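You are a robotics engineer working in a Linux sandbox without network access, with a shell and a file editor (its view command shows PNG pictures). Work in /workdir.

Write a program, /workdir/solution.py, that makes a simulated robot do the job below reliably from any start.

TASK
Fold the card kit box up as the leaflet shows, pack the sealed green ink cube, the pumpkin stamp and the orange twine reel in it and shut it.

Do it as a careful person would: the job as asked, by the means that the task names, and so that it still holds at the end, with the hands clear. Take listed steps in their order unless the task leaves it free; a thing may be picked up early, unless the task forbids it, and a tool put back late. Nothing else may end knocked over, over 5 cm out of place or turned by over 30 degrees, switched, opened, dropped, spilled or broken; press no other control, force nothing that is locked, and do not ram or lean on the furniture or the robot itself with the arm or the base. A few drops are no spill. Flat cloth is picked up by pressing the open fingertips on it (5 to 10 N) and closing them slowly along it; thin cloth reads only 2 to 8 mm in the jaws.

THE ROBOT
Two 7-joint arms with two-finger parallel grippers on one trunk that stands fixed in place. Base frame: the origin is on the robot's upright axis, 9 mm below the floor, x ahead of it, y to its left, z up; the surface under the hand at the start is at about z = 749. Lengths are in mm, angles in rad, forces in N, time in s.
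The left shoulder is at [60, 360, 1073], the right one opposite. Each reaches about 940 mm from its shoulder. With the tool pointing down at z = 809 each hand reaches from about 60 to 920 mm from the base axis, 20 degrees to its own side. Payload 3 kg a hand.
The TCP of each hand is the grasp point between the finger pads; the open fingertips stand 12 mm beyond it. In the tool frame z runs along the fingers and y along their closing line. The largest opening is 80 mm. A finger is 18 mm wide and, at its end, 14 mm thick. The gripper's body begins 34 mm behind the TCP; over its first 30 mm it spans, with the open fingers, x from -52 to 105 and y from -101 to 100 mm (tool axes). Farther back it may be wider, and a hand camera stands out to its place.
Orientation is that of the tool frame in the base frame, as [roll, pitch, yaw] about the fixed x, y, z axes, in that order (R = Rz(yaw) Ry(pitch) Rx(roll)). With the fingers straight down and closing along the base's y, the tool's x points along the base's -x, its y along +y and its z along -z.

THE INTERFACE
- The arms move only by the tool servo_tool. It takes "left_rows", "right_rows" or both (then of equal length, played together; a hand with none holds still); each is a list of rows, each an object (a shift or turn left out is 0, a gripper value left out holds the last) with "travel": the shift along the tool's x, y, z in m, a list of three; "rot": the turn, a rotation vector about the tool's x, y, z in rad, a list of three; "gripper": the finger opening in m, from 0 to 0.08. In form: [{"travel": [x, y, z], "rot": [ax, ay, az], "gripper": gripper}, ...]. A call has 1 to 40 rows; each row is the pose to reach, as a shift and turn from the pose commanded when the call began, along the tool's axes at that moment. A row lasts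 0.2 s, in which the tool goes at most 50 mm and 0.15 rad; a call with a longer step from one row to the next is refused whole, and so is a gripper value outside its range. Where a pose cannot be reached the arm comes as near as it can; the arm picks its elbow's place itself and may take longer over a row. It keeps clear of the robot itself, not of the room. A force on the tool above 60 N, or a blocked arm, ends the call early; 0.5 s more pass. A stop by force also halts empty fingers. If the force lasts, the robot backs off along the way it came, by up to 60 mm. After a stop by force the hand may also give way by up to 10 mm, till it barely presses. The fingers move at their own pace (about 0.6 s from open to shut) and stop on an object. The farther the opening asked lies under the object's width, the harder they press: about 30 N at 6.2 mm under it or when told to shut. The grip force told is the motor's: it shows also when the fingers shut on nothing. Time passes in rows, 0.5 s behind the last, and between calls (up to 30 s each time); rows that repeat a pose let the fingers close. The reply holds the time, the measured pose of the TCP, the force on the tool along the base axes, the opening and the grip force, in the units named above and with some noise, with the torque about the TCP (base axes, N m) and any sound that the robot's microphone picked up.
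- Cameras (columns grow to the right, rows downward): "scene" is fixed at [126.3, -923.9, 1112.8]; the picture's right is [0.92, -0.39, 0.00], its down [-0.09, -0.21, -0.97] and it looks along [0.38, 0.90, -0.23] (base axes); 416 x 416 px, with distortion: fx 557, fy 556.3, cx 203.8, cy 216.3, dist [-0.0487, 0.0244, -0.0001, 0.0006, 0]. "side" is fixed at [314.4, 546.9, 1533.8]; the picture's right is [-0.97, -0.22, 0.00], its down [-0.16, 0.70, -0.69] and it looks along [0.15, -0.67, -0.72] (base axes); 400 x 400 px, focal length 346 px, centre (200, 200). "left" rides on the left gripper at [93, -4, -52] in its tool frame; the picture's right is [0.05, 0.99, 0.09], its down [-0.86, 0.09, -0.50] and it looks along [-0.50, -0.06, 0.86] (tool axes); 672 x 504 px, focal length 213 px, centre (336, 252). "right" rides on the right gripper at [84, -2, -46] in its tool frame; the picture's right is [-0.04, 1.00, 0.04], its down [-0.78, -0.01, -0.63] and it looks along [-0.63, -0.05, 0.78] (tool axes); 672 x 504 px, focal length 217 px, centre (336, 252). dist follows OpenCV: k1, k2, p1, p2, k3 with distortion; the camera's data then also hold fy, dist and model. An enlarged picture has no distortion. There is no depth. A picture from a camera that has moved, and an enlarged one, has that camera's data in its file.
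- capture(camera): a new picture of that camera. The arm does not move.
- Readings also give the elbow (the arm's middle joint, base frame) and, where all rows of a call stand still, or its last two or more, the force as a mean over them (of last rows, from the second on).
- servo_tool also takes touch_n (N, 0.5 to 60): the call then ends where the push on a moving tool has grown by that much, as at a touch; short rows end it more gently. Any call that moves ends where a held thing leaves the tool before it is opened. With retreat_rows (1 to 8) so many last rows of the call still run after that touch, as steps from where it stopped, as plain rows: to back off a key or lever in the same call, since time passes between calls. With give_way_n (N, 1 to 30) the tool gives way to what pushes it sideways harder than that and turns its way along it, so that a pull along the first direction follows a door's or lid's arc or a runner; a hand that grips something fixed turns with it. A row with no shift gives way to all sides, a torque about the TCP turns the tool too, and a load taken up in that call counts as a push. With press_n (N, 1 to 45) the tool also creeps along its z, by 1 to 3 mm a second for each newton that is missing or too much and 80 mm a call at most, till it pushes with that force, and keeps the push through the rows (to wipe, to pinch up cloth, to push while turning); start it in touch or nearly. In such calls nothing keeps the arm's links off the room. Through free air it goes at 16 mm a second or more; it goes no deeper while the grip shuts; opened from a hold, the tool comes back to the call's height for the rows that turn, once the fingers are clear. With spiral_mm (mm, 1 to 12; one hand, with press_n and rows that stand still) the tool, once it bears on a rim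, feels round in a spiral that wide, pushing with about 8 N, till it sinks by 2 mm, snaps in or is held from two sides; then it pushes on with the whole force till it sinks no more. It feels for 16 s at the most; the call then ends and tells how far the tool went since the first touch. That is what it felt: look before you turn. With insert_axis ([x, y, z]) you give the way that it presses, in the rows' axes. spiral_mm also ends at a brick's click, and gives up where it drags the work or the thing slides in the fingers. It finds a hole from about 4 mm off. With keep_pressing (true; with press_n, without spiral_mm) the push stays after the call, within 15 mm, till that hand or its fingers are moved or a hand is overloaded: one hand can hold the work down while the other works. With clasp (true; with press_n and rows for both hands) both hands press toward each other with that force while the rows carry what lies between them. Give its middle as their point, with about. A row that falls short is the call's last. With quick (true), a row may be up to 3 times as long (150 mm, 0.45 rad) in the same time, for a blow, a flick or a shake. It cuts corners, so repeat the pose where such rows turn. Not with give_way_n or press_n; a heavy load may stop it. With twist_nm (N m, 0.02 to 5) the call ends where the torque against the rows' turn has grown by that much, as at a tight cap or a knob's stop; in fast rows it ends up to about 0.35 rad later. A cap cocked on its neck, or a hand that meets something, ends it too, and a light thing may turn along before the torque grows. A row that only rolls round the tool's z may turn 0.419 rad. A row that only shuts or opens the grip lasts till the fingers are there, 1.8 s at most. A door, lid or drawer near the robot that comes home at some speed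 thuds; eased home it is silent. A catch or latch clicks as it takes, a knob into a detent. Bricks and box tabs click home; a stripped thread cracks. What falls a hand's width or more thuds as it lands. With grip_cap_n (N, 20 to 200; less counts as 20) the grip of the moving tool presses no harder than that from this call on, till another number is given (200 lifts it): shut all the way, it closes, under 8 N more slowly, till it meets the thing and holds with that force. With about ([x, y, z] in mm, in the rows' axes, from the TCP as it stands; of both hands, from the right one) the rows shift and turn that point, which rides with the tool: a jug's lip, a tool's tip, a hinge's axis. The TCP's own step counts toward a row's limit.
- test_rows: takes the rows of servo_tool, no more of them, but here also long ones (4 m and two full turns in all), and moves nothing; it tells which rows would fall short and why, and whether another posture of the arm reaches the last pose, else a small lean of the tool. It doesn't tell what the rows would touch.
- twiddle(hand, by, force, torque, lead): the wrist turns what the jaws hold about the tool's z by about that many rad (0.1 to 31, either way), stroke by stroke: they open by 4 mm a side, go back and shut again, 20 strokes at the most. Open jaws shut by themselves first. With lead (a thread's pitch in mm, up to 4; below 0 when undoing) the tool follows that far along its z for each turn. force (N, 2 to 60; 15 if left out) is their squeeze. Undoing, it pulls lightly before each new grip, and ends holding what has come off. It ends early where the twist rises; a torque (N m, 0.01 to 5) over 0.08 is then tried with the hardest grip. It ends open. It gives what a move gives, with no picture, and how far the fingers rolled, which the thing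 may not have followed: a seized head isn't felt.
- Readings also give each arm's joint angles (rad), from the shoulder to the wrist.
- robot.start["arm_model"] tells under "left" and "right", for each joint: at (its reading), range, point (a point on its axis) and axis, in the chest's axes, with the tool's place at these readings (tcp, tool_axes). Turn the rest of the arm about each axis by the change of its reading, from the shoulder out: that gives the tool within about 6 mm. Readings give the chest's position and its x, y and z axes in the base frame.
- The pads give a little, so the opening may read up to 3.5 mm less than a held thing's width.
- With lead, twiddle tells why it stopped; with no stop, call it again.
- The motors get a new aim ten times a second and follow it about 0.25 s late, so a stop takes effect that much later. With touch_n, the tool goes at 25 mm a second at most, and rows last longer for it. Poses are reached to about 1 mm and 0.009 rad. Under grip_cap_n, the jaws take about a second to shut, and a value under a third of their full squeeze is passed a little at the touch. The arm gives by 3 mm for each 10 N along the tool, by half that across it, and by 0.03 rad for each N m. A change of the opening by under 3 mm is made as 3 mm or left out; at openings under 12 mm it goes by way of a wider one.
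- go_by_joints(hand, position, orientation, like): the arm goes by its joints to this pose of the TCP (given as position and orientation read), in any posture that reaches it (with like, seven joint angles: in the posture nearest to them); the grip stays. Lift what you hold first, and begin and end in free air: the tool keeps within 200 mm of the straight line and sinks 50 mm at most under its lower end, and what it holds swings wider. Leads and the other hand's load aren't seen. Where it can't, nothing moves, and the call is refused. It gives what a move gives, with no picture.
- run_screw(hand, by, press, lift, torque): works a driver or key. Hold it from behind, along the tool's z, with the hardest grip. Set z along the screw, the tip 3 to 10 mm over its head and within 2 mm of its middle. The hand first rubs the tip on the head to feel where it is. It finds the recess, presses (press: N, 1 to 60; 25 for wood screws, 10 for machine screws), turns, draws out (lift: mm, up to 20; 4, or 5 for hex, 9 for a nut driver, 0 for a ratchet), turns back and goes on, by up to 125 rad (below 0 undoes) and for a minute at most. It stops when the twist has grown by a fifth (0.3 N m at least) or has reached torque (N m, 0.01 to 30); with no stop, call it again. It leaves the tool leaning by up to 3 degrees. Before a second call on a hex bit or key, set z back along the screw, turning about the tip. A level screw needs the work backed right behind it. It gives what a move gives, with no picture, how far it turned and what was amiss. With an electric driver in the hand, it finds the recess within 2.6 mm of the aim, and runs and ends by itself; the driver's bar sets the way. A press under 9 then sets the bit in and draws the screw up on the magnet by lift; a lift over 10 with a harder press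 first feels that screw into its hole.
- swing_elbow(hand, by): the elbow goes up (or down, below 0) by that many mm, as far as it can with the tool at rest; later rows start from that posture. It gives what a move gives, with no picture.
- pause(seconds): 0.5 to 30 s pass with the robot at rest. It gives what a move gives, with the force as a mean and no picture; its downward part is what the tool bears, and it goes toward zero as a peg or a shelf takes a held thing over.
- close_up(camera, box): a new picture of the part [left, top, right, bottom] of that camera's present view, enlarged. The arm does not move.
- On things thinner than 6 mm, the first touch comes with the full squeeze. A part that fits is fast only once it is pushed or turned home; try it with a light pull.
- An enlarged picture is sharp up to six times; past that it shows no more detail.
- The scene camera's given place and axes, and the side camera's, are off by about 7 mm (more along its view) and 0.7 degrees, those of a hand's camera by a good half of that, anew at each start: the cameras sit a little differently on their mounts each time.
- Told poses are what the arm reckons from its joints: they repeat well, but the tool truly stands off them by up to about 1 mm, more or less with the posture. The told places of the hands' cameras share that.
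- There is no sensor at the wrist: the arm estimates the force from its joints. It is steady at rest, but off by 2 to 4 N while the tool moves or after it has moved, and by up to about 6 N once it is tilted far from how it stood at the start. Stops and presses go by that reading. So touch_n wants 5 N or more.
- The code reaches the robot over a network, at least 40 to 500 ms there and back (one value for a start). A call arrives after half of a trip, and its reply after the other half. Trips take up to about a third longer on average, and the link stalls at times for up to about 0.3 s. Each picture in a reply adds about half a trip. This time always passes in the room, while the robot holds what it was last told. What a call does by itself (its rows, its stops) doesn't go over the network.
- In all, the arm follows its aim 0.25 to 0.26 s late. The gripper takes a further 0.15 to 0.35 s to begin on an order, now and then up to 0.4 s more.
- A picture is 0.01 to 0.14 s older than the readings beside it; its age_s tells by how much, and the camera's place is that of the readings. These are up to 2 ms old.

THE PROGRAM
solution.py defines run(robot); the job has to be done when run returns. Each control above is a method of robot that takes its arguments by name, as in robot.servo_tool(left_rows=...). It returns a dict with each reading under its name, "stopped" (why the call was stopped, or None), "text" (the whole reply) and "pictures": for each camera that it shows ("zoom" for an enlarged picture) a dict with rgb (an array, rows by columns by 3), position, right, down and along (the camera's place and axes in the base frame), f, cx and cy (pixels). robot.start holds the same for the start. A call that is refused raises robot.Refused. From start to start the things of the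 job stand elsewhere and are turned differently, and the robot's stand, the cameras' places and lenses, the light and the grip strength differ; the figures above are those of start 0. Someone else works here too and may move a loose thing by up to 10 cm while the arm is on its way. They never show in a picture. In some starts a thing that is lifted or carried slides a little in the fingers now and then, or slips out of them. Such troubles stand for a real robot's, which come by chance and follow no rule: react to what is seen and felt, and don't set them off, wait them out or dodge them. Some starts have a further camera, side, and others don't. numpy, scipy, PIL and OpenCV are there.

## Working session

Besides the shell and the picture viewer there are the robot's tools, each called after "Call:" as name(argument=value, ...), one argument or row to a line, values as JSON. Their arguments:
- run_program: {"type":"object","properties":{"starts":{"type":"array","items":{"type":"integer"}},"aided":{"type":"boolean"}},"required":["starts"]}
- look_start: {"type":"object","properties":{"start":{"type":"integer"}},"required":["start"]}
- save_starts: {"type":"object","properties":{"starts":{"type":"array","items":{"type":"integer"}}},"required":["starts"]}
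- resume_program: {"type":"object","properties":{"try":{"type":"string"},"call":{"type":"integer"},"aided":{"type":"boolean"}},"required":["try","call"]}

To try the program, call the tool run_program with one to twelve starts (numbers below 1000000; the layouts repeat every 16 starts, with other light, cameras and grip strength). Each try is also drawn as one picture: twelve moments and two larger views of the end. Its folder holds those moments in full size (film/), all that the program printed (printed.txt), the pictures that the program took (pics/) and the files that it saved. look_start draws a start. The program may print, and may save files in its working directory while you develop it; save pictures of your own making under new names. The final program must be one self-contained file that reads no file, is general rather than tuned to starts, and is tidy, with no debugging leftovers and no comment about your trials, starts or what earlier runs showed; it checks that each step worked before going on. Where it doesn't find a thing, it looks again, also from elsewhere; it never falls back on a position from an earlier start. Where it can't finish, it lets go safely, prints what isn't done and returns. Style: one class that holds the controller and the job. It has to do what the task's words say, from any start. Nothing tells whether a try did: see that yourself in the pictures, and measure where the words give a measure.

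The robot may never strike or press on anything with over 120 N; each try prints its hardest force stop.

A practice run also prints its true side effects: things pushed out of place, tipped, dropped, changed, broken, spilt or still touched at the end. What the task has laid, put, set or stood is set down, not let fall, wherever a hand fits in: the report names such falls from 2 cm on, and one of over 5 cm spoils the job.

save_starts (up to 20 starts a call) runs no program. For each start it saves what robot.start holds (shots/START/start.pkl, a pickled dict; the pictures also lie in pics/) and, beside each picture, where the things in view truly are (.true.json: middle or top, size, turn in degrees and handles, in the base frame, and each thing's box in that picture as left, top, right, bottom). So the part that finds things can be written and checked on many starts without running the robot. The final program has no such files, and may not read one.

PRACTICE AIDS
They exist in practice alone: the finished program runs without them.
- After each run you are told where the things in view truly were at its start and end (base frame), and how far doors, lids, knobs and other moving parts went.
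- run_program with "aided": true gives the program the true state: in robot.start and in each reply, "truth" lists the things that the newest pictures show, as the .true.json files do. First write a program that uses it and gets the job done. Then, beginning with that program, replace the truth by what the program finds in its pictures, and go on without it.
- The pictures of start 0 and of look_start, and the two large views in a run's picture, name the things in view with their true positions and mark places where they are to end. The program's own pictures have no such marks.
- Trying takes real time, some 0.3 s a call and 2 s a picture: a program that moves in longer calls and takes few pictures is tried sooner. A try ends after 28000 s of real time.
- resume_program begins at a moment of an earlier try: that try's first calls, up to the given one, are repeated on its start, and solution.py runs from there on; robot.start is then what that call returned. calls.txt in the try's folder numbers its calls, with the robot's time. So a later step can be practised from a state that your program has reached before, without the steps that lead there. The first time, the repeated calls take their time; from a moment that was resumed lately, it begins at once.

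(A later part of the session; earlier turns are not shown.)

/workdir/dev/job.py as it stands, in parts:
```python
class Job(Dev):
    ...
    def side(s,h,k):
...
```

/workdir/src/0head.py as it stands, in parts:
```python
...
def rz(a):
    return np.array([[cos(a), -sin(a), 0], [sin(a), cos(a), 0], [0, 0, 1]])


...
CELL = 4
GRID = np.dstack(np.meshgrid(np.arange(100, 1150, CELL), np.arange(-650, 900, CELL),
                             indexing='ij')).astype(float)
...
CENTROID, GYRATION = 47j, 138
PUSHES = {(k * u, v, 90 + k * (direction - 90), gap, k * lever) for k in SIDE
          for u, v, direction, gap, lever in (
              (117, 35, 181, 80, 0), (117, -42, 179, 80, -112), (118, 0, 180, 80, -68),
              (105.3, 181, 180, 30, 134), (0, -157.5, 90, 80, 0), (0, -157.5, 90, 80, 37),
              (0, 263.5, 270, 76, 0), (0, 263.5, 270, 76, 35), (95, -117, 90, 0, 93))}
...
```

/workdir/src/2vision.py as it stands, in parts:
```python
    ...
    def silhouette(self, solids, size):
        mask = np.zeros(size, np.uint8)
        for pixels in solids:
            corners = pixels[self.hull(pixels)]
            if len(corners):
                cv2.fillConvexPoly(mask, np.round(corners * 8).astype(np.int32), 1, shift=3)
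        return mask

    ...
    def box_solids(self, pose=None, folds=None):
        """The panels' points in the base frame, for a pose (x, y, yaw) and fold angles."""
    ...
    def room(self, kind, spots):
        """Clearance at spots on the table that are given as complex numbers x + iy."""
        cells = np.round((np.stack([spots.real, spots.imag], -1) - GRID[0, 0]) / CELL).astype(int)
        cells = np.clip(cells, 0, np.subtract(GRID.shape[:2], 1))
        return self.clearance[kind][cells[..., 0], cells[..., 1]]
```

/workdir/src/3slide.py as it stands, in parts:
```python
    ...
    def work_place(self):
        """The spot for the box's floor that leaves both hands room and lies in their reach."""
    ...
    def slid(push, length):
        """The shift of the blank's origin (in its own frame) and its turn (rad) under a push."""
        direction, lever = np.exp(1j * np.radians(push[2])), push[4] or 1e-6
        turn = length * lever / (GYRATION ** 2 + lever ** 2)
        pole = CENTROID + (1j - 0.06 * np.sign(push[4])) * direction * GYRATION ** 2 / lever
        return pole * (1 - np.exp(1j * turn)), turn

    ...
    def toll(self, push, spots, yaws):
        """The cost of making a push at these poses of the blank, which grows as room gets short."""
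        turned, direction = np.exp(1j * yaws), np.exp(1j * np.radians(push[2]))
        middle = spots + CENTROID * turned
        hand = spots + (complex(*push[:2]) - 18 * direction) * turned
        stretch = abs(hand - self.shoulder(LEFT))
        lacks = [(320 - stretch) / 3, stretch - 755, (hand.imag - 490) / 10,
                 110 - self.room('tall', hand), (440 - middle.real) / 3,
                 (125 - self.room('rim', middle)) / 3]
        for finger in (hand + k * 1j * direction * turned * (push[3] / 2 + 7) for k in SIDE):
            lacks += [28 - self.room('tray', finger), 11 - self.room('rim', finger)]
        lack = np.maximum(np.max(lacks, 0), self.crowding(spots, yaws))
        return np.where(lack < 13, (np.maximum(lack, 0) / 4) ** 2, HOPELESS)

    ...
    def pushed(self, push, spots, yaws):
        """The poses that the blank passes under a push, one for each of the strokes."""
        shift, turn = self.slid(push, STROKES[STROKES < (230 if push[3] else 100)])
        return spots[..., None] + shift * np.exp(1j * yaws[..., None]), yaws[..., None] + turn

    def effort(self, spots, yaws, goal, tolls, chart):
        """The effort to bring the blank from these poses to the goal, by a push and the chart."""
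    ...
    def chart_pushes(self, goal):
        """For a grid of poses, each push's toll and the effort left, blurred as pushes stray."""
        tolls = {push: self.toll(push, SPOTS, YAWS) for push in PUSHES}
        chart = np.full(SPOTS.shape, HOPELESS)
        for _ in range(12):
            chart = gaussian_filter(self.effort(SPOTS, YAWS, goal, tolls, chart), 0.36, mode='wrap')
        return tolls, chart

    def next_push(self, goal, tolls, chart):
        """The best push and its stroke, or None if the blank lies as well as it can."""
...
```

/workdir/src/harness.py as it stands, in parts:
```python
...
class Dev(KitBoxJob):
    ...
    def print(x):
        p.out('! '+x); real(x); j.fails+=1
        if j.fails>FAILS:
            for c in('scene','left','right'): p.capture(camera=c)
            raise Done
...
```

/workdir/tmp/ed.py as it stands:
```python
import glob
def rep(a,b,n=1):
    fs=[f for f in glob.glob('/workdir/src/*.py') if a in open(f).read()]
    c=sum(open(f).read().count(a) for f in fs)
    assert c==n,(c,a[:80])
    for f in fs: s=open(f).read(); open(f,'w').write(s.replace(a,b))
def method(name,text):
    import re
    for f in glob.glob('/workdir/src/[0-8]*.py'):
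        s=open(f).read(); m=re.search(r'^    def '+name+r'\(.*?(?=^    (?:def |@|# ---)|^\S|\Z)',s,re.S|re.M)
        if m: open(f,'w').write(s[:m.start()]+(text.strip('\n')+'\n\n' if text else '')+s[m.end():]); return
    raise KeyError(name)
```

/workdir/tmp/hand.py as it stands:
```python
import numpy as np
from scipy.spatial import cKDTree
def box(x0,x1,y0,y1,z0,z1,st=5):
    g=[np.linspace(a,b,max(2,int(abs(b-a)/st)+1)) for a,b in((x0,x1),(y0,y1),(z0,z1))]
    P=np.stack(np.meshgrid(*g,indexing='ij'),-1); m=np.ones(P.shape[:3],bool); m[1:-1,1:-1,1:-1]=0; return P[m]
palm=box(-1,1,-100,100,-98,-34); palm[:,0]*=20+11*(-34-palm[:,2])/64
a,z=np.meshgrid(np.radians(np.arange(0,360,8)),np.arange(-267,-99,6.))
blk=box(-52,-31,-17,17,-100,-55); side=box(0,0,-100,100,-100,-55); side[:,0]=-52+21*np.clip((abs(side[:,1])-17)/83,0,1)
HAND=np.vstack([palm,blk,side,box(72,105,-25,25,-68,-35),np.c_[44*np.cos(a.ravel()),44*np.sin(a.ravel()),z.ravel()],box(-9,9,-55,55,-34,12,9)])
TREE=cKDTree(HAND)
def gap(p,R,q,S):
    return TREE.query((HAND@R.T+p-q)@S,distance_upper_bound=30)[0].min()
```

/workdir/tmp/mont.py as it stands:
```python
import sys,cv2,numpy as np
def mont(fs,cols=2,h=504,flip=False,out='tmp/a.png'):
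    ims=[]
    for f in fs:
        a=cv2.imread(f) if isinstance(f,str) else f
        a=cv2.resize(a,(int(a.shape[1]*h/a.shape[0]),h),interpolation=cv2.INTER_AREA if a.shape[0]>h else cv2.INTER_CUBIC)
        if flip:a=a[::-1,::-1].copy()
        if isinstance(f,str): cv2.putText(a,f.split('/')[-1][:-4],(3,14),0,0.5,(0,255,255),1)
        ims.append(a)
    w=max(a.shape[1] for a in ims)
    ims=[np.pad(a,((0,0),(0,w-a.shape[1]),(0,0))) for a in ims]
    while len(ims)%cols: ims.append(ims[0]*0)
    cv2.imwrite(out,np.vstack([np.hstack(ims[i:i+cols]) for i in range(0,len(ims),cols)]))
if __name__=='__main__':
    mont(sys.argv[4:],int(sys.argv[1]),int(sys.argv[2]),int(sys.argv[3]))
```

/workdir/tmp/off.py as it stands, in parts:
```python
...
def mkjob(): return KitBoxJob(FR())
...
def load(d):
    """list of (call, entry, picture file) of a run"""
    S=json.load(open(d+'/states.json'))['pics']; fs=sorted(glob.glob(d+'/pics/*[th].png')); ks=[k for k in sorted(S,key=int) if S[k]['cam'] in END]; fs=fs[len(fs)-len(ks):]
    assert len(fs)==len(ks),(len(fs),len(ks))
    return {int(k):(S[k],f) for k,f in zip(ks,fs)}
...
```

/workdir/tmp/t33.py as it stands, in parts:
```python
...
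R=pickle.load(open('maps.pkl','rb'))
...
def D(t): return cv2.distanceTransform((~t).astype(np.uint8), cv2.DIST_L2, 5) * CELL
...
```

```bash
cd /workdir/tmp; time python3 t33.py 4 24; V=1 python3 t33.py 1 0 8
```

```text
0 21s: 5 6 5 5 | 6 2 7 3 2 5 2 4 10 4 3 3 3 3 9 6 7 3 2 2 3 6 6 8
1 12s: 3 3 3 3 | 7 5 7 8 8 8 5 9 7 6 9 4 5 9 7 6 5 6 9 7 9 4 4 7
2 24s: 4 4 5 5 | 3 9 3 6 4 9 5 5 5 4 6 1 7 6 3 8 5 2 3 8 2 2 6 2
3 20s: 5 5 4 6 | 7 3 6 2 6 5 5 4 2 8 3 STUCK0(np.complex128(571+54j), -86)(m202) 3 3 3 4 6 4 7 4 2 1 6 7
4 27s: 10 7 9 6 | 4 5 5 5 6 5 2 3 3 5 1 4 5 3 5 5 9 6 2 3 6 3 8 8
5 21s: 4 6 5 13 | 4 5 8 5 7 5 8 2 6 3 8 6 8 10 5 4 4 5 4 8 5 8 3 4
6 25s: 7 5 6 7 | 7 5 7 3 3 3 3 8 8 6 6 9 4 2 4 5 6 3 7 6 7 2 5 7
7 26s: 4 3 3 3 | 2 6 7 4 4 4 2 2 7 6 2 6 4 5 5 2 2 3 4 2 2 4 3 1
8 15s: 11 9 10 10 | 9 6 6 5 4 4 5 3 4 8 2 3 10 5 3 4 4 8 5 3 6 6 3 7
9 21s: 8 7 8 7 | 3 6 2 3 6 8 2 7 9 4 2 3 5 3 1 6 3 2 2 4 3 6 3 14
10 21s: 3 3 3 3 | 6 8 2 3 9 7 7 6 9 2 5 5 7 2 7 5 2 3 3 6 2 6 3 3
11 14s: 6 5 6 6 | 9 7 8 6 5 5 6 3 6 11 6 13 6 5 7 3 8 5 7 5 8 5 3 8
12 25s: 4 5 4 5 | 3 6 3 4 5 4 2 6 2 6 6 1 7 2 1 4 2 5 13 7 5 7 2 4
13 29s: 5 4 5 5 | 6 6 6 6 3 9 5 3 6 3 5 2 3 5 3 3 3 7 3 5 4 4 3 6
14 22s: 5 7 6 6 | 4 4 6 3 5 7 2 STUCK23(np.complex128(614+66j), -148)(m359) 6 4 5 4 7 4 6 5 10 3 4 8 5 4 4 4
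15 22s: 7 6 6 6 | 7 2 2 4 5 7 5 10 4 4 7 6 2 5 9 6 8 3 6 7 3 3 5 6
16 8s: 15 12 15 18 | 24(m27) 10 24(m16) 4 17 24(m47)(hit-4) 15 24(m342) 7 8 12 24(m63) 1(m15) 14 3 7 16 19 4 5 2 2 16 9
[489. 222.] 147 (500+170j) ((0, 263.5, -90, 76, -35), np.float64(81.0))
[546. 277.] 140 (500+170j) ((-105.3, 181, 0, 30, -134), np.float64(189.0))
[514. 339.] 109 (500+170j) ((117, -42, 179, 80, -112), np.float64(175.0))
[505. 206.] 72 (500+170j) ((-117, 35, -1, 80, 0), np.float64(162.0))
[561. 358.] 74 (500+170j) ((117, -42, 179, 80, -112), np.float64(204.0))
[470. 232.] 38 (500+170j) ((-117, 35, -1, 80, 0), np.float64(62.0))
[521. 269.] 38 (500+170j) ((118, 0, 180, 80, -68), np.float64(25.0))
[503. 256.] 34 (500+170j) ((0, 263.5, -90, 76, -35), np.float64(81.0))
[533. 181.] 27 (500+170j) ((-95, -117, 90, 0, -93), np.float64(91.0))
[507. 238.] 11 (500+170j) ((0, 263.5, -90, 76, -35), np.float64(81.0))
[503. 158.] 2 (500+170j) ((-95, -117, 90, 0, -93), np.float64(19.0))
[498. 170.] -1 (500+170j) None
8 16s: 11
real	4m15.671s
user	7m39.545s
sys	0m24.112s
```

```bash
cd /workdir/tmp; cat > t34.py <<'E'
from t33 import *
ims=[]
for k,c,y in((3,571+54j,-86),(14,614+66j,-148)):
    j=mkjob(); j.__dict__.update(R[k]); T={a:b<=0 for a,b in j.clearance.items()}; T['things']=T['tray']|T['tall']; j.clearance={a:D(b)-D(~b) for a,b in T.items()}
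    goal=j.work_place(); ch=j.chart_pushes(goal)
    j.yaw=y; s=c-CENTROID*np.exp(1j*np.radians(j.yaw)); j.origin[:2]=s.real,s.imag
    im=np.dstack([(j.clearance[k]<1)*200 for k in('tray','rim','tall')]).astype('u1')
    m=j.silhouette([(s[:,:2]-GRID[0,0])[:,::-1]/CELL for s in j.box_solids()],GRID.shape[:2]); im[m>0]|=np.uint8(100); ims.append(im[::-1,::-1][40:,20:330].copy())
    here=np.array(s),np.array(np.radians(y))
    for p in PUSHES:
        poses=j.pushed(p,*here); t=j.toll(p,*poses)
        if t[0]<120: print(p,t[::2].astype(int),j.effort(*poses,goal,*ch)[::2].astype(int))
    for n in range(6):
        try: pl=j.next_push(goal,*ch)
        except RuntimeError: break
        print(pl); p,L=pl; s,t=j.slid(p,L); j.origin+=rz(j.yaw)@(s.real,s.imag,0); j.yaw+=np.degrees(t)
mont(ims,2,300,out='/workdir/tmp/a.png')
E
python3 t34.py
```

```text
(0, -157.5, 90, 80, -37) [  1   8 120 120 120 120 120 120 120 120 120 120] [119 120 120 120 120 120 120 120 120 120 120 120]
(0, -157.5, 90, 80, 37) [  1   5 120 120 120 120 120 120 120 120 120 120] [119 120 120 120 120 120 120 120 120 120 120 120]
(-118, 0, 0, 80, 68) [  1   8 120 120 120 120 120 120 120 120 120 120] [119 120 120 120 120 120 120 120 120 120 120 120]
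(-95, -117, 90, 0, -93) [  1 120 120 120 120 120 120] [119 120 120 120 120 120 120]
(-117, 35, -1, 80, 0) [  1   5 120 120 120 120 120 120 120 120 120 120] [119 120 120 120 120 120 120 120 120 120 120 120]
(-117, -42, 1, 80, 112) [  1   8 120 120 120 120 120 120 120 120 120 120] [119 120 120 120 120 120 120 120 120 120 120 120]
(0, -157.5, 90, 80, 0) [  1   8 120 120 120 120 120 120 120 120 120 120] [119 120 120 120 120 120 120 120 120 120 120 120]
(95, -117, 90, 0, 93) [  4   7 120 120 120 120 120] [119 120 120 120 120 120 120]
(117, -42, 179, 80, -112) [  0   0   0   0   0   1   1   5   8 120 120 120] [103 103 103 103 120 120 120 120 120 120 120 120]
(0, -157.5, 90, 80, -37) [0 0 0 0 1 0 0 0 0 0 0 4] [103 120 120 120 120 120 120 120 120 120 120 120]
(0, -157.5, 90, 80, 37) [  0   0   0   8 120 120 120 120 120 120 120 120] [103 120 120 120 120 120 120 120 120 120 120 120]
(117, 35, 181, 80, 0) [  0   0   5 120 120 120 120 120 120 120 120 120] [103 104 120 120 120 120 120 120 120 120 120 120]
(-118, 0, 0, 80, 68) [  0   0   0   0   0 120 120 120 120 120 120 120] [103 104 105 120 120 120 120 120 120 120 120 120]
(-95, -117, 90, 0, -93) [0 0 0 0 0 0 0] [103 120 120 120 120 120 120]
(118, 0, 180, 80, -68) [  0   0   0   0   5 120 120 120 120 120 120 120] [103 103 104 120 120 120 120 120 120 120 120 120]
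(-117, -42, 1, 80, 112) [  0   0   0   0   0   1 120 120 120 120 120 120] [103 103 103 112 120 120 120 120 120 120 120 120]
(105.3, 181, 180, 30, 134) [  0   0   4 120 120 120 120 120 120 120 120 120] [103 104 120 120 120 120 120 120 120 120 120 120]
(0, -157.5, 90, 80, 0) [  0   0   0   5 120 120 120 120 120 120 120 120] [103 120 120 120 120 120 120 120 120 120 120 120]
(95, -117, 90, 0, 93) [  0   0   0   5 120 120 120] [103 120 120 120 120 120 120]
((117, -42, 179, 80, -112), np.float64(32.0))
((117, 35, 181, 80, 0), np.float64(4.0))
```

View /workdir/tmp/a.png

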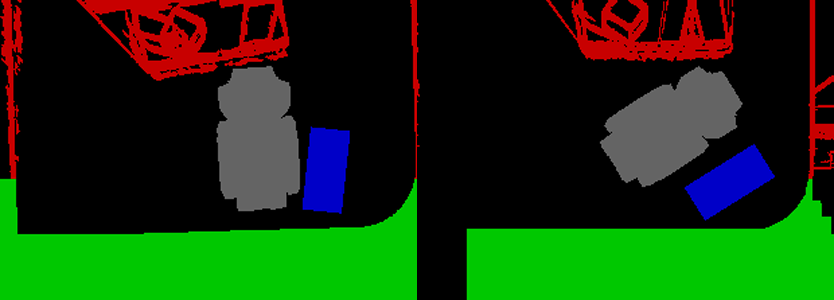

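```bash
cd /workdir; python3 -c "
import json,glob
for f in sorted(glob.glob('shots/*/pics/*side.true.json')+glob.glob('shots/*/*side.true.json'))[:5]:
    T=json.load(open(f)); T=T if isinstance(T,list) else T['things']
    print([t for t in T if 'leaflet' in t['name']])
"; python3 - <<'E'
import sys; sys.path.insert(0,'/workdir/tmp')
from mont import mont
import cv2
mont([cv2.imread(f'/workdir/runs/086_start{s}/pics/000_scene.png') for s in (120,127,121)],3,330,out='/workdir/tmp/a.png')
E
```

```text
[]
[{'name': 'kit box leaflet', 'centre': [839.0, 225.0, 868.0], 'size': [420.0, 193.0, 265.0], 'yaw': -72.0, 'tilt': 0, 'foot_top_z': [735.0, 1001.0], 'box': [0, 229, 198, 400]}]
[]
[]
[]
```

View /workdir/tmp/a.png

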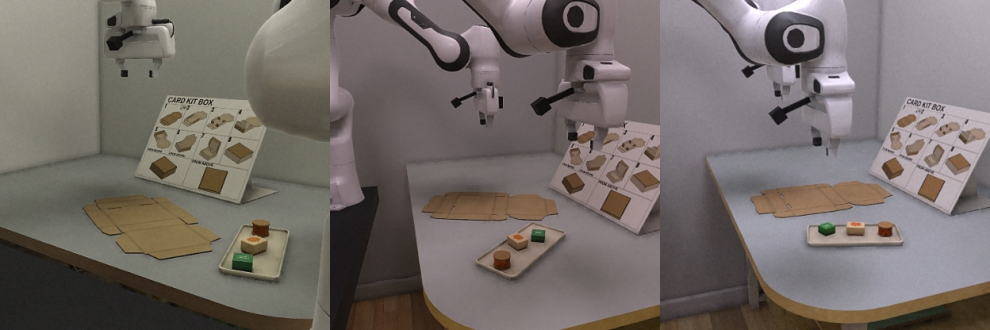

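```bash
cd /workdir/tmp; cat > e.py <<'E'
from ed import *
rep("110 - self.room('tall', hand), (440","(118 - self.room('tall', hand)) / 2.5, (440")
E
python3 e.py; python3 t34.py | grep -v '\[' ; python3 t33.py 4 0 8 1; cd ..; ./mk last=0 fails=9; for s in 121 124 114; do W=170 tmp/c 086 $s "no longer where" 4 2; done
```

```text
((117, 35, 181, 80, 0), np.float64(4.0))
((117, -42, 179, 80, -112), np.float64(8.0))
((117, -42, 179, 80, -112), np.float64(4.0))
((117, -42, 179, 80, -112), np.float64(19.0))
((-117, -42, 1, 80, 112), np.float64(4.0))
((117, -42, 179, 80, -112), np.float64(4.0))
1 11s: 3 3 3 3
8 14s: 9 9 10 9
  File "/workdir/tmp/dry.py", line 62, in <module>
    if __name__=='__main__': dry(*map(int,sys.argv[1:]))
                             ~~~^^^^^^^^^^^^^^^^^^^^^^^^
  File "/workdir/tmp/dry.py", line 60, in dry
    for st in j.steps()[first:last+1]: j.attempt(*st[1:])
                                       ~~~~~~~~~^^^^^^^^^
  File "<string>", line 1526, in attempt
  File "<string>", line 829, in lay_out
  File "<string>", line 730, in chart_pushes
  File "<string>", line 691, in toll
  File "<string>", line 702, in crowding
  File "<string>", line 698, in lack
  File "<string>", line 643, in room
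KeyError: 'things'
== 121
~ stamp [671.3 -144.3 -25. 42.5 30.7 23.6 4.1]
~ twine reel [738.6 -170.9 2.4 37.5 37.5 25.8 4.1]
347 hover:742 r[ 59.1 -262.3 66.6] F[1 0 -2] g79.9 w-1.0 |
~ fit q0.08 [4. -0.6 2.4 -0. 0. 0. 0.]
! pack: the ink cube is no longer where it was seen
== 124
~ stamp [561.2 -209.5 46.7 32.3 39.9 23.2 4.]
~ twine reel [513.9 -264.7 -12.6 39.4 40.4 26.2 4.1]
383 hover:742 r[ 39.2 -336.2 67.] F[1 -1 0] g80.0 w-1.3 |
~ fit q0.00 [0. 0. 0. 0. 0. 0. 0.]
! pack: the stamp is no longer where it was seen
== 114
~ stamp [566.7 -135.8 115.1 44. 31.8 23.9 4.]
~ twine reel [508.9 -125.7 -1.9 36.1 36.6 27. 4.2]
350 hover:742 r[137.8 -228.6 66.6] F[-1 -2 2] g79.6 w-1.0 |
~ fit q0.16 [-2.2 5.2 -1.6 -0. -0. 0. 0.]
! pack: the ink cube is no longer where it was seen
```

Call:
run_program(
  starts=[120,104,127,107,116,105],
)

```text
start 120: the program ran to its end; ended at 213 s after 101 calls; force stops 0; side effects: none; picture: runs/087_start120/film.png
truly, at the start (base frame, mm): card kit box middle [489.0, 222.0, 734.0], turned 147.0 degrees; sealed green ink cube middle [346.0, -113.0, 748.0], turned 110.0 degrees; card kit box inside top [488.0, 221.0, 735.0], turned 147.0 degrees; pumpkin stamp middle [431.0, -99.0, 749.0], turned 163.0 degrees; orange twine reel middle [527.0, -75.0, 750.0], turned 121.0 degrees; kit goods tray middle [442.0, -103.0, 738.0], turned -77.0 degrees; card kit box wall top middle [549.0, 316.0, 734.0], turned to -0.0 degrees (shut 90.0, open 0.0); card kit box front wall middle [536.0, 295.0, 734.0], turned to -0.0 degrees (shut 90.0, open 0.0); card kit box inner wall middle [562.0, 335.0, 734.0], turned to 0.0 degrees (shut 90.0, open 0.0); card kit box left front ear middle [618.0, 244.0, 734.0], turned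 to -0.0 degrees (shut 90.0, open 0.0); card kit box left lid wing middle [469.0, 31.0, 734.0], turned to 0.0 degrees (shut 90.0, open 0.0); card kit box left side middle [570.0, 169.0, 734.0], turned to 0.0 degrees (shut 90.0, open 0.0); card kit box right front ear middle [455.0, 349.0, 734.0], turned to -0.0 degrees (shut 90.0, open 0.0); kit box leaflet middle [840.0, 239.0, 865.0], turned -101.0 degrees; card kit box right side middle [407.0, 275.0, 734.0], turned to 0.0 degrees (shut 90.0, open 0.0); card kit box lid flap middle [355.0, 15.0, 734.0], turned to 0.0 degrees (shut 90.0, open 0.0)
truly, at the end (base frame, mm): card kit box middle [493.0, 174.0, 734.0], turned 0.0 degrees; sealed green ink cube middle [346.0, -113.0, 748.0], turned 110.0 degrees; card kit box inside top [493.0, 175.0, 736.0], turned 0.0 degrees; pumpkin stamp middle [431.0, -99.0, 749.0], turned 163.0 degrees; orange twine reel middle [527.0, -75.0, 750.0], turned 121.0 degrees; card kit box front wall middle [493.0, 86.0, 734.0], turned to -0.0 degrees (shut 90.0, open 0.0); card kit box wall top middle [493.0, 62.0, 734.0], turned to 0.0 degrees (shut 90.0, open 0.0); card kit box inner wall middle [493.0, 39.0, 734.0], turned to 0.0 degrees (shut 90.0, open 0.0); card kit box lid flap middle [494.0, 420.0, 734.0], turned to -0.0 degrees (shut 90.0, open 0.0); card kit box right front ear middle [590.0, 85.0, 734.0], turned to 0.0 degrees (shut 90.0, open 0.0); card kit box left front ear middle [396.0, 85.0, 734.0], turned to 0.0 degrees (shut 90.0, open 0.0); card kit box lid middle [494.0, 343.0, 734.0], turned to 0.0 degrees (shut 90.0, open 0.0); card kit box right side middle [591.0, 173.0, 734.0], turned to 0.0 degrees (shut 90.0, open 0.0); card kit box left side middle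 [396.0, 174.0, 734.0], turned to 0.0 degrees (shut 90.0, open 0.0); card kit box left lid wing middle [407.0, 346.0, 734.0], turned to 0.0 degrees (shut 90.0, open 0.0); card kit box right lid wing middle [581.0, 345.0, 734.0], turned to 0.0 degrees (shut 90.0, open 0.0)
truly, parts that move: card kit box wall top turns from 90 (shut) to 0 (open) degrees: -0 at the start, -0 to -0 on the way, 0 at the end; card kit box front wall turns from 90 (shut) to 0 (open) degrees: -0 at the start, -0 to -0 on the way, -0 at the end; card kit box inner wall turns from 90 (shut) to 0 (open) degrees: 0 at the start, 0 to 0 on the way, 0 at the end; card kit box left front ear turns from 90 (shut) to 0 (open) degrees: -0 at the start, -0 to -0 on the way, 0 at the end; card kit box left lid wing turns from 90 (shut) to 0 (open) degrees: 0 at the start, 0 to 0 on the way, 0 at the end; card kit box left side turns from 90 (shut) to 0 (open) degrees: 0 at the start, 0 to 0 on the way, 0 at the end; card kit box right front ear turns from 90 (shut) to 0 (open) degrees: -0 at the start, -0 to -0 on the way, 0 at the end; card kit box right side turns from 90 (shut) to 0 (open) degrees: 0 at the start, 0 to 0 on the way, 0 at the end

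start 104: the program ran to its end; ended at 218 s after 107 calls; force stops 0; side effects: none; picture: runs/087_start104/film.png
truly, at the start (base frame, mm): card kit box middle [489.0, 222.0, 734.0], turned 147.0 degrees; sealed green ink cube middle [346.0, -113.0, 748.0], turned 110.0 degrees; card kit box inside top [488.0, 221.0, 735.0], turned 147.0 degrees; pumpkin stamp middle [431.0, -99.0, 749.0], turned 163.0 degrees; orange twine reel middle [527.0, -75.0, 750.0], turned 121.0 degrees; card kit box right front ear middle [455.0, 349.0, 734.0], turned to -0.0 degrees (shut 90.0, open 0.0); kit goods tray middle [442.0, -103.0, 738.0], turned -77.0 degrees; card kit box front wall middle [536.0, 295.0, 734.0], turned to -0.0 degrees (shut 90.0, open 0.0); card kit box wall top middle [549.0, 316.0, 734.0], turned to -0.0 degrees (shut 90.0, open 0.0); card kit box inner wall middle [562.0, 335.0, 734.0], turned to 0.0 degrees (shut 90.0, open 0.0); card kit box right side middle [407.0, 275.0, 734.0], turned to 0.0 degrees (shut 90.0, open 0.0); card kit box left front ear middle [618.0, 244.0, 734.0], turned to -0.0 degrees (shut 90.0, open 0.0); card kit box left lid wing middle [469.0, 31.0, 734.0], turned to 0.0 degrees (shut 90.0, open 0.0); card kit box right back ear middle [360.0, 202.0, 734.0], turned to 0.0 degrees (shut 90.0, open 0.0); card kit box left side middle [570.0, 169.0, 734.0], turned to 0.0 degrees (shut 90.0, open 0.0); card kit box back wall middle [441.0, 149.0, 734.0], turned to -0.0 degrees (shut 90.0, open 0.0)
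truly, at the end (base frame, mm): card kit box middle [510.0, 167.0, 734.0], turned -1.0 degrees; sealed green ink cube middle [346.0, -113.0, 748.0], turned 110.0 degrees; card kit box inside top [510.0, 169.0, 736.0], turned -1.0 degrees; pumpkin stamp middle [431.0, -99.0, 749.0], turned 163.0 degrees; orange twine reel middle [527.0, -75.0, 750.0], turned 121.0 degrees; card kit box front wall middle [508.0, 80.0, 734.0], turned to 0.0 degrees (shut 90.0, open 0.0); card kit box wall top middle [508.0, 56.0, 734.0], turned to 0.0 degrees (shut 90.0, open 0.0); card kit box inner wall middle [507.0, 33.0, 734.0], turned to 0.0 degrees (shut 90.0, open 0.0); card kit box lid flap middle [514.0, 414.0, 734.0], turned to -0.0 degrees (shut 90.0, open 0.0); card kit box right front ear middle [605.0, 77.0, 734.0], turned to 0.0 degrees (shut 90.0, open 0.0); card kit box left front ear middle [411.0, 80.0, 734.0], turned to 0.0 degrees (shut 90.0, open 0.0); card kit box lid middle [512.0, 337.0, 734.0], turned to 0.0 degrees (shut 90.0, open 0.0); card kit box right side middle [607.0, 166.0, 734.0], turned to -0.0 degrees (shut 90.0, open 0.0); card kit box left side middle [412.0, 169.0, 734.0], turned to 0.0 degrees (shut 90.0, open 0.0); card kit box left lid wing middle [425.0, 341.0, 734.0], turned to -0.0 degrees (shut 90.0, open 0.0); card kit box right lid wing middle [600.0, 338.0, 734.0], turned to 0.0 degrees (shut 90.0, open 0.0)
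truly, parts that move: card kit box right front ear turns from 90 (shut) to 0 (open) degrees: -0 at the start, -0 to -0 on the way, 0 at the end; card kit box front wall turns from 90 (shut) to 0 (open) degrees: -0 at the start, -0 to -0 on the way, 0 at the end; card kit box wall top turns from 90 (shut) to 0 (open) degrees: -0 at the start, -0 to -0 on the way, 0 at the end; card kit box inner wall turns from 90 (shut) to 0 (open) degrees: 0 at the start, 0 to 0 on the way, 0 at the end; card kit box right side turns from 90 (shut) to 0 (open) degrees: 0 at the start, 0 to 0 on the way, -0 at the end; card kit box left front ear turns from 90 (shut) to 0 (open) degrees: -0 at the start, -0 to -0 on the way, 0 at the end; card kit box left lid wing turns from 90 (shut) to 0 (open) degrees: 0 at the start, 0 to 0 on the way, -0 at the end; card kit box right back ear turns from 90 (shut) to 0 (open) degrees: 0 at the start, 0 to 0 on the way, 0 at the end

start 127: the program ran to its end; ended at 181 s after 82 calls; force stops 0; side effects: none; picture: runs/087_start127/film.png
truly, at the start (base frame, mm): card kit box middle [494.0, 189.0, 747.0], turned -109.0 degrees; sealed green ink cube middle [606.0, -89.0, 760.0], turned -26.0 degrees; card kit box inside top [495.0, 188.0, 749.0], turned -109.0 degrees; pumpkin stamp middle [545.0, -108.0, 762.0], turned 109.0 degrees; orange twine reel middle [487.0, -179.0, 763.0], turned 60.0 degrees; card kit box left side middle [525.0, 280.0, 747.0], turned to 0.0 degrees (shut 90.0, open 0.0); card kit box left back ear middle [607.0, 252.0, 747.0], turned to 0.0 degrees (shut 90.0, open 0.0); card kit box back wall middle [576.0, 160.0, 747.0], turned to -0.0 degrees (shut 90.0, open 0.0); card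 kit box left front ear middle [441.0, 309.0, 747.0], turned to -0.0 degrees (shut 90.0, open 0.0); card kit box front wall middle [411.0, 217.0, 747.0], turned to -0.0 degrees (shut 90.0, open 0.0); card kit box left lid wing middle [685.0, 215.0, 747.0], turned to 0.0 degrees (shut 90.0, open 0.0); card kit box lid middle [654.0, 134.0, 747.0], turned to -0.0 degrees (shut 90.0, open 0.0); kit goods tray middle [559.0, -119.0, 752.0], turned -51.0 degrees; card kit box wall top middle [389.0, 225.0, 747.0], turned to -0.0 degrees (shut 90.0, open 0.0); card kit box right side middle [462.0, 97.0, 747.0], turned to 0.0 degrees (shut 90.0, open 0.0); card kit box right back ear middle [544.0, 69.0, 747.0], turned to 0.0 degrees (shut 90.0, open 0.0)
truly, at the end (base frame, mm): card kit box middle [527.0, 189.0, 747.0], turned -2.0 degrees; sealed green ink cube middle [606.0, -89.0, 760.0], turned -26.0 degrees; card kit box inside top [527.0, 191.0, 749.0], turned -2.0 degrees; pumpkin stamp middle [545.0, -108.0, 762.0], turned 109.0 degrees; orange twine reel middle [487.0, -179.0, 763.0], turned 60.0 degrees; card kit box front wall middle [524.0, 102.0, 747.0], turned to -0.0 degrees (shut 90.0, open 0.0); card kit box wall top middle [523.0, 78.0, 747.0], turned to 0.0 degrees (shut 90.0, open 0.0); card kit box inner wall middle [523.0, 54.0, 747.0], turned to 0.0 degrees (shut 90.0, open 0.0); card kit box lid flap middle [534.0, 435.0, 747.0], turned to -0.0 degrees (shut 90.0, open 0.0); card kit box right front ear middle [621.0, 97.0, 747.0], turned to 0.0 degrees (shut 90.0, open 0.0); card kit box left front ear middle [427.0, 103.0, 747.0], turned to 0.0 degrees (shut 90.0, open 0.0); card kit box lid middle [531.0, 358.0, 747.0], turned to 0.0 degrees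 (shut 90.0, open 0.0); card kit box right side middle [624.0, 186.0, 747.0], turned to -0.0 degrees (shut 90.0, open 0.0); card kit box left side middle [429.0, 192.0, 747.0], turned to -0.0 degrees (shut 90.0, open 0.0); card kit box left lid wing middle [444.0, 363.0, 747.0], turned to 0.0 degrees (shut 90.0, open 0.0); card kit box right lid wing middle [619.0, 358.0, 747.0], turned to -0.0 degrees (shut 90.0, open 0.0)
truly, parts that move: card kit box left side turns from 90 (shut) to 0 (open) degrees: 0 at the start, 0 to 0 on the way, -0 at the end; card kit box left back ear turns from 90 (shut) to 0 (open) degrees: 0 at the start, 0 to 0 on the way, 0 at the end; card kit box back wall turns from 90 (shut) to 0 (open) degrees: -0 at the start, -0 to -0 on the way, -0 at the end; card kit box left front ear turns from 90 (shut) to 0 (open) degrees: -0 at the start, -0 to -0 on the way, 0 at the end; card kit box front wall turns from 90 (shut) to 0 (open) degrees: -0 at the start, -0 to -0 on the way, -0 at the end; card kit box left lid wing turns from 90 (shut) to 0 (open) degrees: 0 at the start, 0 to 0 on the way, 0 at the end; card kit box lid turns from 90 (shut) to 0 (open) degrees: -0 at the start, -0 to -0 on the way, 0 at the end; card kit box wall top turns from 90 (shut) to 0 (open) degrees: -0 at the start, -0 to -0 on the way, 0 at the end

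start 107: the program ran to its end; ended at 240 s after 118 calls; force stops 1, the hardest at 60 N; side effects: none; picture: runs/087_start107/film.png
truly, at the start (base frame, mm): card kit box middle [459.0, 304.0, 747.0], turned 37.0 degrees; sealed green ink cube middle [571.0, -87.0, 759.0], turned -88.0 degrees; card kit box inside top [458.0, 305.0, 748.0], turned 37.0 degrees; pumpkin stamp middle [568.0, 7.0, 761.0], turned 43.0 degrees; orange twine reel middle [512.0, 78.0, 761.0], turned 34.0 degrees; kit goods tray middle [559.0, -2.0, 751.0], turned -162.0 degrees; card kit box right back ear middle [484.0, 432.0, 747.0], turned to 0.0 degrees (shut 90.0, open 0.0); card kit box right lid wing middle [424.0, 494.0, 747.0], turned to 0.0 degrees (shut 90.0, open 0.0); card kit box back wall middle [406.0, 373.0, 747.0], turned to -0.0 degrees (shut 90.0, open 0.0); card kit box lid middle [356.0, 439.0, 747.0], turned to -0.0 degrees (shut 90.0, open 0.0); card kit box right side middle [537.0, 363.0, 747.0], turned to 0.0 degrees (shut 90.0, open 0.0); card kit box lid flap middle [309.0, 500.0, 747.0], turned to 0.0 degrees (shut 90.0, open 0.0); card kit box left lid wing middle [286.0, 388.0, 747.0], turned to 0.0 degrees (shut 90.0, open 0.0); card kit box left back ear middle [330.0, 314.0, 747.0], turned to 0.0 degrees (shut 90.0, open 0.0); card kit box right front ear middle [590.0, 292.0, 747.0], turned to -0.0 degrees (shut 90.0, open 0.0); card kit box inner wall middle [541.0, 197.0, 747.0], turned to 0.0 degrees (shut 90.0, open 0.0)
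truly, at the end (base frame, mm): card kit box middle [471.0, 329.0, 747.0], turned 0.0 degrees; sealed green ink cube middle [571.0, -87.0, 759.0], turned -88.0 degrees; card kit box inside top [471.0, 331.0, 748.0], turned 0.0 degrees; pumpkin stamp middle [568.0, 7.0, 761.0], turned 43.0 degrees; orange twine reel middle [512.0, 78.0, 761.0], turned 34.0 degrees; card kit box front wall middle [472.0, 242.0, 747.0], turned to -0.0 degrees (shut 90.0, open 0.0); card kit box wall top middle [472.0, 218.0, 747.0], turned to 0.0 degrees (shut 90.0, open 0.0); card kit box inner wall middle [472.0, 195.0, 747.0], turned to 0.0 degrees (shut 90.0, open 0.0); card kit box lid flap middle [469.0, 576.0, 747.0], turned to -0.0 degrees (shut 90.0, open 0.0); card kit box left front ear middle [375.0, 240.0, 747.0], turned to 0.0 degrees (shut 90.0, open 0.0); card kit box right front ear middle [569.0, 241.0, 747.0], turned to 0.0 degrees (shut 90.0, open 0.0); card kit box lid middle [469.0, 499.0, 747.0], turned to 0.0 degrees (shut 90.0, open 0.0); card kit box left side middle [374.0, 329.0, 747.0], turned to -0.0 degrees (shut 90.0, open 0.0); card kit box right side middle [568.0, 330.0, 747.0], turned to -0.1 degrees (shut 90.0, open 0.0); card kit box right lid wing middle [557.0, 502.0, 747.0], turned to 0.0 degrees (shut 90.0, open 0.0); card kit box left lid wing middle [382.0, 501.0, 747.0], turned to -0.0 degrees (shut 90.0, open 0.0)
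truly, parts that move: card kit box right back ear turns from 90 (shut) to 0 (open) degrees: 0 at the start, 0 to 0 on the way, 0 at the end; card kit box right lid wing turns from 90 (shut) to 0 (open) degrees: 0 at the start, 0 to 0 on the way, 0 at the end; card kit box back wall turns from 90 (shut) to 0 (open) degrees: -0 at the start, -0 to -0 on the way, -0 at the end; card kit box lid turns from 90 (shut) to 0 (open) degrees: -0 at the start, -0 to -0 on the way, 0 at the end; card kit box right side turns from 90 (shut) to 0 (open) degrees: 0 at the start, -0.1 to 0 on the way, -0.1 at the end; card kit box lid flap turns from 90 (shut) to 0 (open) degrees: 0 at the start, 0 to 0 on the way, -0 at the end; card kit box left lid wing turns from 90 (shut) to 0 (open) degrees: 0 at the start, 0 to 0 on the way, -0 at the end; card kit box left back ear turns from 90 (shut) to 0 (open) degrees: 0 at the start, 0 to 0 on the way, 0 at the end
lay_out: stopped in row 9 (left hand): the force on the tool passed its limit at 60 N (the readings are from after the stop); the commanded pose is now the measured one

start 116: the program ran to its end; ended at 202 s after 90 calls; force stops 0; side effects: none; picture: runs/087_start116/film.png
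truly, at the start (base frame, mm): card kit box middle [537.0, 111.0, 732.0], turned 101.0 degrees; sealed green ink cube middle [485.0, -103.0, 746.0], turned -83.0 degrees; card kit box inside top [535.0, 110.0, 733.0], turned 101.0 degrees; pumpkin stamp middle [493.0, -178.0, 746.0], turned -174.0 degrees; orange twine reel middle [526.0, -268.0, 747.0], turned -63.0 degrees; kit goods tray middle [502.0, -188.0, 736.0], turned 13.0 degrees; card kit box wall top middle [646.0, 132.0, 732.0], turned to -0.0 degrees (shut 90.0, open 0.0); card kit box inner wall middle [669.0, 137.0, 732.0], turned to -0.0 degrees (shut 90.0, open 0.0); card kit box front wall middle [623.0, 128.0, 732.0], turned to -0.0 degrees (shut 90.0, open 0.0); card kit box right front ear middle [605.0, 223.0, 732.0], turned to -0.0 degrees (shut 90.0, open 0.0); card kit box left front ear middle [643.0, 33.0, 732.0], turned to -0.0 degrees (shut 90.0, open 0.0); card kit box right side middle [518.0, 206.0, 732.0], turned to 0.0 degrees (shut 90.0, open 0.0); card kit box left side middle [556.0, 15.0, 732.0], turned to 0.0 degrees (shut 90.0, open 0.0); card kit box back wall middle [452.0, 94.0, 732.0], turned to -0.0 degrees (shut 90.0, open 0.0); card kit box right back ear middle [433.0, 189.0, 732.0], turned to 0.0 degrees (shut 90.0, open 0.0); card kit box left back ear middle [471.0, -1.0, 732.0], turned to 0.0 degrees (shut 90.0, open 0.0)
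truly, at the end (base frame, mm): card kit box middle [522.0, 137.0, 732.0], turned 1.0 degrees; sealed green ink cube middle [485.0, -103.0, 746.0], turned -83.0 degrees; card kit box inside top [522.0, 139.0, 733.0], turned 1.0 degrees; pumpkin stamp middle [493.0, -178.0, 746.0], turned -174.0 degrees; orange twine reel middle [526.0, -268.0, 747.0], turned -63.0 degrees; card kit box front wall middle [523.0, 50.0, 732.0], turned to 0.0 degrees (shut 90.0, open 0.0); card kit box wall top middle [523.0, 26.0, 732.0], turned to -0.0 degrees (shut 90.0, open 0.0); card kit box inner wall middle [524.0, 3.0, 732.0], turned to -0.0 degrees (shut 90.0, open 0.0); card kit box lid flap middle [520.0, 384.0, 732.0], turned to -0.0 degrees (shut 90.0, open 0.0); card kit box right front ear middle [620.0, 49.0, 732.0], turned to 0.0 degrees (shut 90.0, open 0.0); card kit box left front ear middle [426.0, 48.0, 732.0], turned to 0.0 degrees (shut 90.0, open 0.0); card kit box lid middle [521.0, 307.0, 732.0], turned to 0.0 degrees (shut 90.0, open 0.0); card kit box right side middle [620.0, 138.0, 732.0], turned to -0.0 degrees (shut 90.0, open 0.0); card kit box left side middle [425.0, 137.0, 732.0], turned to 0.0 degrees (shut 90.0, open 0.0); card kit box left lid wing middle [434.0, 308.0, 732.0], turned to -0.0 degrees (shut 90.0, open 0.0); card kit box right lid wing middle [608.0, 310.0, 732.0], turned to 0.0 degrees (shut 90.0, open 0.0)
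truly, parts that move: card kit box wall top turns from 90 (shut) to 0 (open) degrees: -0 at the start, -0 to -0 on the way, -0 at the end; card kit box inner wall turns from 90 (shut) to 0 (open) degrees: -0 at the start, -0 to -0 on the way, -0 at the end; card kit box front wall turns from 90 (shut) to 0 (open) degrees: -0 at the start, -0 to -0 on the way, 0 at the end; card kit box right front ear turns from 90 (shut) to 0 (open) degrees: -0 at the start, -0 to -0 on the way, 0 at the end; card kit box left front ear turns from 90 (shut) to 0 (open) degrees: -0 at the start, -0 to -0 on the way, 0 at the end; card kit box right side turns from 90 (shut) to 0 (open) degrees: 0 at the start, 0 to 0 on the way, -0 at the end; card kit box left side turns from 90 (shut) to 0 (open) degrees: 0 at the start, 0 to 0 on the way, 0 at the end; card kit box back wall turns from 90 (shut) to 0 (open) degrees: -0 at the start, -0 to -0 on the way, -0 at the end

start 105: the program ran to its end; ended at 197 s after 90 calls; force stops 0; side effects: none; picture: runs/087_start105/film.png
truly, at the start (base frame, mm): card kit box middle [621.0, 130.0, 736.0], turned -90.0 degrees; sealed green ink cube middle [604.0, -118.0, 748.0], turned -161.0 degrees; card kit box inside top [623.0, 130.0, 737.0], turned -90.0 degrees; pumpkin stamp middle [670.0, -144.0, 750.0], turned 156.0 degrees; orange twine reel middle [737.0, -171.0, 751.0], turned -106.0 degrees; card kit box left front ear middle [533.0, 228.0, 736.0], turned to -0.0 degrees (shut 90.0, open 0.0); card kit box wall top middle [510.0, 131.0, 736.0], turned to -0.0 degrees (shut 90.0, open 0.0); card kit box inner wall middle [486.0, 131.0, 736.0], turned to 0.0 degrees (shut 90.0, open 0.0); card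 kit box front wall middle [534.0, 131.0, 736.0], turned to -0.0 degrees (shut 90.0, open 0.0); card kit box left side middle [621.0, 228.0, 736.0], turned to 0.0 degrees (shut 90.0, open 0.0); card kit box right front ear middle [532.0, 34.0, 736.0], turned to -0.0 degrees (shut 90.0, open 0.0); card kit box left back ear middle [708.0, 227.0, 736.0], turned to 0.0 degrees (shut 90.0, open 0.0); card kit box right side middle [620.0, 33.0, 736.0], turned to 0.0 degrees (shut 90.0, open 0.0); card kit box back wall middle [708.0, 130.0, 736.0], turned to -0.0 degrees (shut 90.0, open 0.0); kit goods tray middle [661.0, -153.0, 740.0], turned 73.0 degrees; card kit box right back ear middle [707.0, 33.0, 736.0], turned to 0.0 degrees (shut 90.0, open 0.0)
truly, at the end (base frame, mm): card kit box middle [538.0, 121.0, 736.0], turned 0.0 degrees; sealed green ink cube middle [604.0, -118.0, 748.0], turned -161.0 degrees; card kit box inside top [538.0, 122.0, 737.0], turned 0.0 degrees; pumpkin stamp middle [670.0, -144.0, 750.0], turned 156.0 degrees; orange twine reel middle [737.0, -171.0, 751.0], turned -106.0 degrees; card kit box front wall middle [538.0, 33.0, 736.0], turned to 0.0 degrees (shut 90.0, open 0.0); card kit box wall top middle [537.0, 10.0, 736.0], turned to -0.0 degrees (shut 90.0, open 0.0); card kit box inner wall middle [537.0, -14.0, 736.0], turned to -0.0 degrees (shut 90.0, open 0.0); card kit box lid flap middle [540.0, 368.0, 736.0], turned to -0.1 degrees (shut 90.0, open 0.0); card kit box right front ear middle [635.0, 31.0, 736.0], turned to 0.0 degrees (shut 90.0, open 0.0); card kit box left front ear middle [441.0, 33.0, 736.0], turned to 0.0 degrees (shut 90.0, open 0.0); card kit box lid middle [540.0, 290.0, 736.0], turned to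 0.0 degrees (shut 90.0, open 0.0); card kit box right side middle [635.0, 120.0, 736.0], turned to -0.0 degrees (shut 90.0, open 0.0); card kit box left side middle [441.0, 122.0, 736.0], turned to -0.0 degrees (shut 90.0, open 0.0); card kit box left lid wing middle [453.0, 293.0, 736.0], turned to 0.0 degrees (shut 90.0, open 0.0); card kit box right lid wing middle [627.0, 292.0, 736.0], turned to -0.0 degrees (shut 90.0, open 0.0)
truly, parts that move: card kit box left front ear turns from 90 (shut) to 0 (open) degrees: -0 at the start, -0 to -0 on the way, 0 at the end; card kit box wall top turns from 90 (shut) to 0 (open) degrees: -0 at the start, -0 to -0 on the way, -0 at the end; card kit box inner wall turns from 90 (shut) to 0 (open) degrees: 0 at the start, 0 to 0 on the way, -0 at the end; card kit box front wall turns from 90 (shut) to 0 (open) degrees: -0 at the start, -0 to -0 on the way, 0 at the end; card kit box left side turns from 90 (shut) to 0 (open) degrees: 0 at the start, 0 to 0 on the way, -0 at the end; card kit box right front ear turns from 90 (shut) to 0 (open) degrees: -0 at the start, -0 to -0 on the way, 0 at the end; card kit box left back ear turns from 90 (shut) to 0 (open) degrees: 0 at the start, 0 to 0 on the way, 0 at the end; card kit box right side turns from 90 (shut) to 0 (open) degrees: 0 at the start, 0 to 0 on the way, -0 at the end
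```

```bash
cd /workdir; grep -E '^[#~!]' runs/087_start107/log.txt | sed 's/np.float64//' | cut -c1-130; grep -m1 -B5 -A3 "stopped in row 9" runs/087_start107/log.txt | cut -c1-120; grep -h -B1 -A9 "plan.*-117, 90, 0" runs/087_start1{20,04,16}/log.txt | grep '^~' | sed 's/np.float64//' | cut -c1-100; sed -n 1,62p tmp/dry.py | grep -n clearance
```

```text
# 0 lay_out() call 0 t0 elbow0
~ calib z745.7 [-0.7 0.2 -1.2 -0.4 0.2 -0.3] [-1.7 1.1 -2.6 -0.2 0.5 0.2] q0.94 at[459.8 304.5 745.7] 37.7
~ locate q0.80 at[459.8 304.3 745.7] 37.6
~ plan (470+316j) ((-118, 0, 0, 80, 68), (148.0)) cpu15
~ locate q0.99 at[538.6 417.3 745.7] 61.9
~ plan (470+316j) ((0, 263.5, -90, 76, -35), (81.0)) cpu15
! stopped in row 9 (left hand): the force on the tool passed its limit at 60 N (the readings are from after the stop); the command
! lay_out: stopped in row 9 (left hand): the force on the tool passed its limit at 60 N (the readings are from after the stop); th
~ calib z745.7 [-0.7 0.7 -1.2 -0.3 0.2 -0.2] [-3. 0.4 -2.8 -0.1 0.5 0.2] q1.00 at[537.4 417.2 745.7] 61.9
~ locate q1.00 at[537.2 417.3 745.7] 61.8
~ plan (470+316j) ((0, 263.5, -90, 76, -35), (81.0)) cpu28
~ locate q1.00 at[596.5 365.1 745.7] 55.0
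~ plan (470+316j) ((-105.3, 181, 0, 30, -134), (62.0)) cpu28
~ locate q1.00 at[614.1 381.7 745.7] 42.8
~ plan (470+316j) ((118, 0, 180, 80, -68), (136.0)) cpu28
~ locate q0.99 at[499.3 330.4 745.7] 20.8
~ plan (470+316j) ((-117, 35, -1, 80, 0), (32.0)) cpu28
~ locate q1.00 at[529.3 342.5 745.7] 21.3
~ plan (470+316j) ((117, -42, 179, 80, -112), (81.0)) cpu28
~ locate q0.98 at[466.4 333.3 745.7] 6.2
~ plan (470+316j) ((-105.3, 181, 0, 30, -134), (25.0)) cpu28
~ locate q1.00 at[477.1 329.7 745.7] 1.7
~ plan (470+316j) ((118, 0, 180, 80, -68), (8.0)) cpu29
~ locate q1.00 at[470.7 330.1 745.7] 0.7
~ plan (470+316j) None cpu29
~ calib z745.7 [0.2 1.4 -0.9 -0.2 -0. -0.1] [1. 3. -3.8 -0. 0.4 0.2] q1.00 at[470.9 330.3 745.7] 0.5
~ locate q1.00 at[470.9 330.2 745.7] 0.5
# 1 fold_side(-1,) call 118 t239 elbow566
# end t239 elbow0
~ locate q0.99 at[538.6 417.3 745.7] 61.9
~ plan (470+316j) ((0, 263.5, -90, 76, -35), np.float64(81.0)) cpu15
25 hover:761 l[ 5.1 276.6 61.6] F[1 -2 0] g76.0 w0.0 |
26 push_blank:808 l[ 0.6 278.7 19.8] F[1 -2 1] g76.0 w0.1 |
27 feel:338 l[ 1. 278.7 12.2] F[1 -1 3] g76.0 w0.1 |
! stopped in row 9 (left hand): the force on the tool passed its limit at 60 N (the readings are from after the stop); t
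! lay_out: stopped in row 9 (left hand): the force on the tool passed its limit at 60 N (the readings are from after the
28 release:332 r[-742.1 -239.2 294.5] F[1 1 -2] g80.0 w-0.3 |
29 release:332 l[ 1. 279.1 20.2] F[-1 -1 1] g76.0 w0.1 |
~ locate q1.00 at[510.7 143.5 732.9] 18.4
~ plan (498+170j) ((-95, -117, 90, 0, -93), (91.0)) cpu15
~ locate q1.00 at[493.5 199.7 732.9] 0.0
~ plan (498+170j) ((0, 263.5, -90, 76, 0), (25.0)) cpu16
~ locate q1.00 at[535.7 170.4 732.7] 23.5
~ plan (500+170j) ((-95, -117, 90, 0, -93), (91.0)) cpu16
~ locate q1.00 at[515.6 226.3 732.7] 5.1
~ plan (500+170j) ((0, 263.5, -90, 76, -35), (62.0)) cpu16
~ locate q1.00 at[524.5 121.2 730.2] 5.6
~ plan (524+130j) ((-95, -117, 90, 0, -93), (25.0)) cpu24
~ locate q1.00 at[522.5 137.3 730.2] 0.9
~ plan (524+130j) None cpu24
50:    def map_table(s,v): s.clearance={k:np.full(GRID.shape[:2],500.) for k in('tray','tall','rim')}
```

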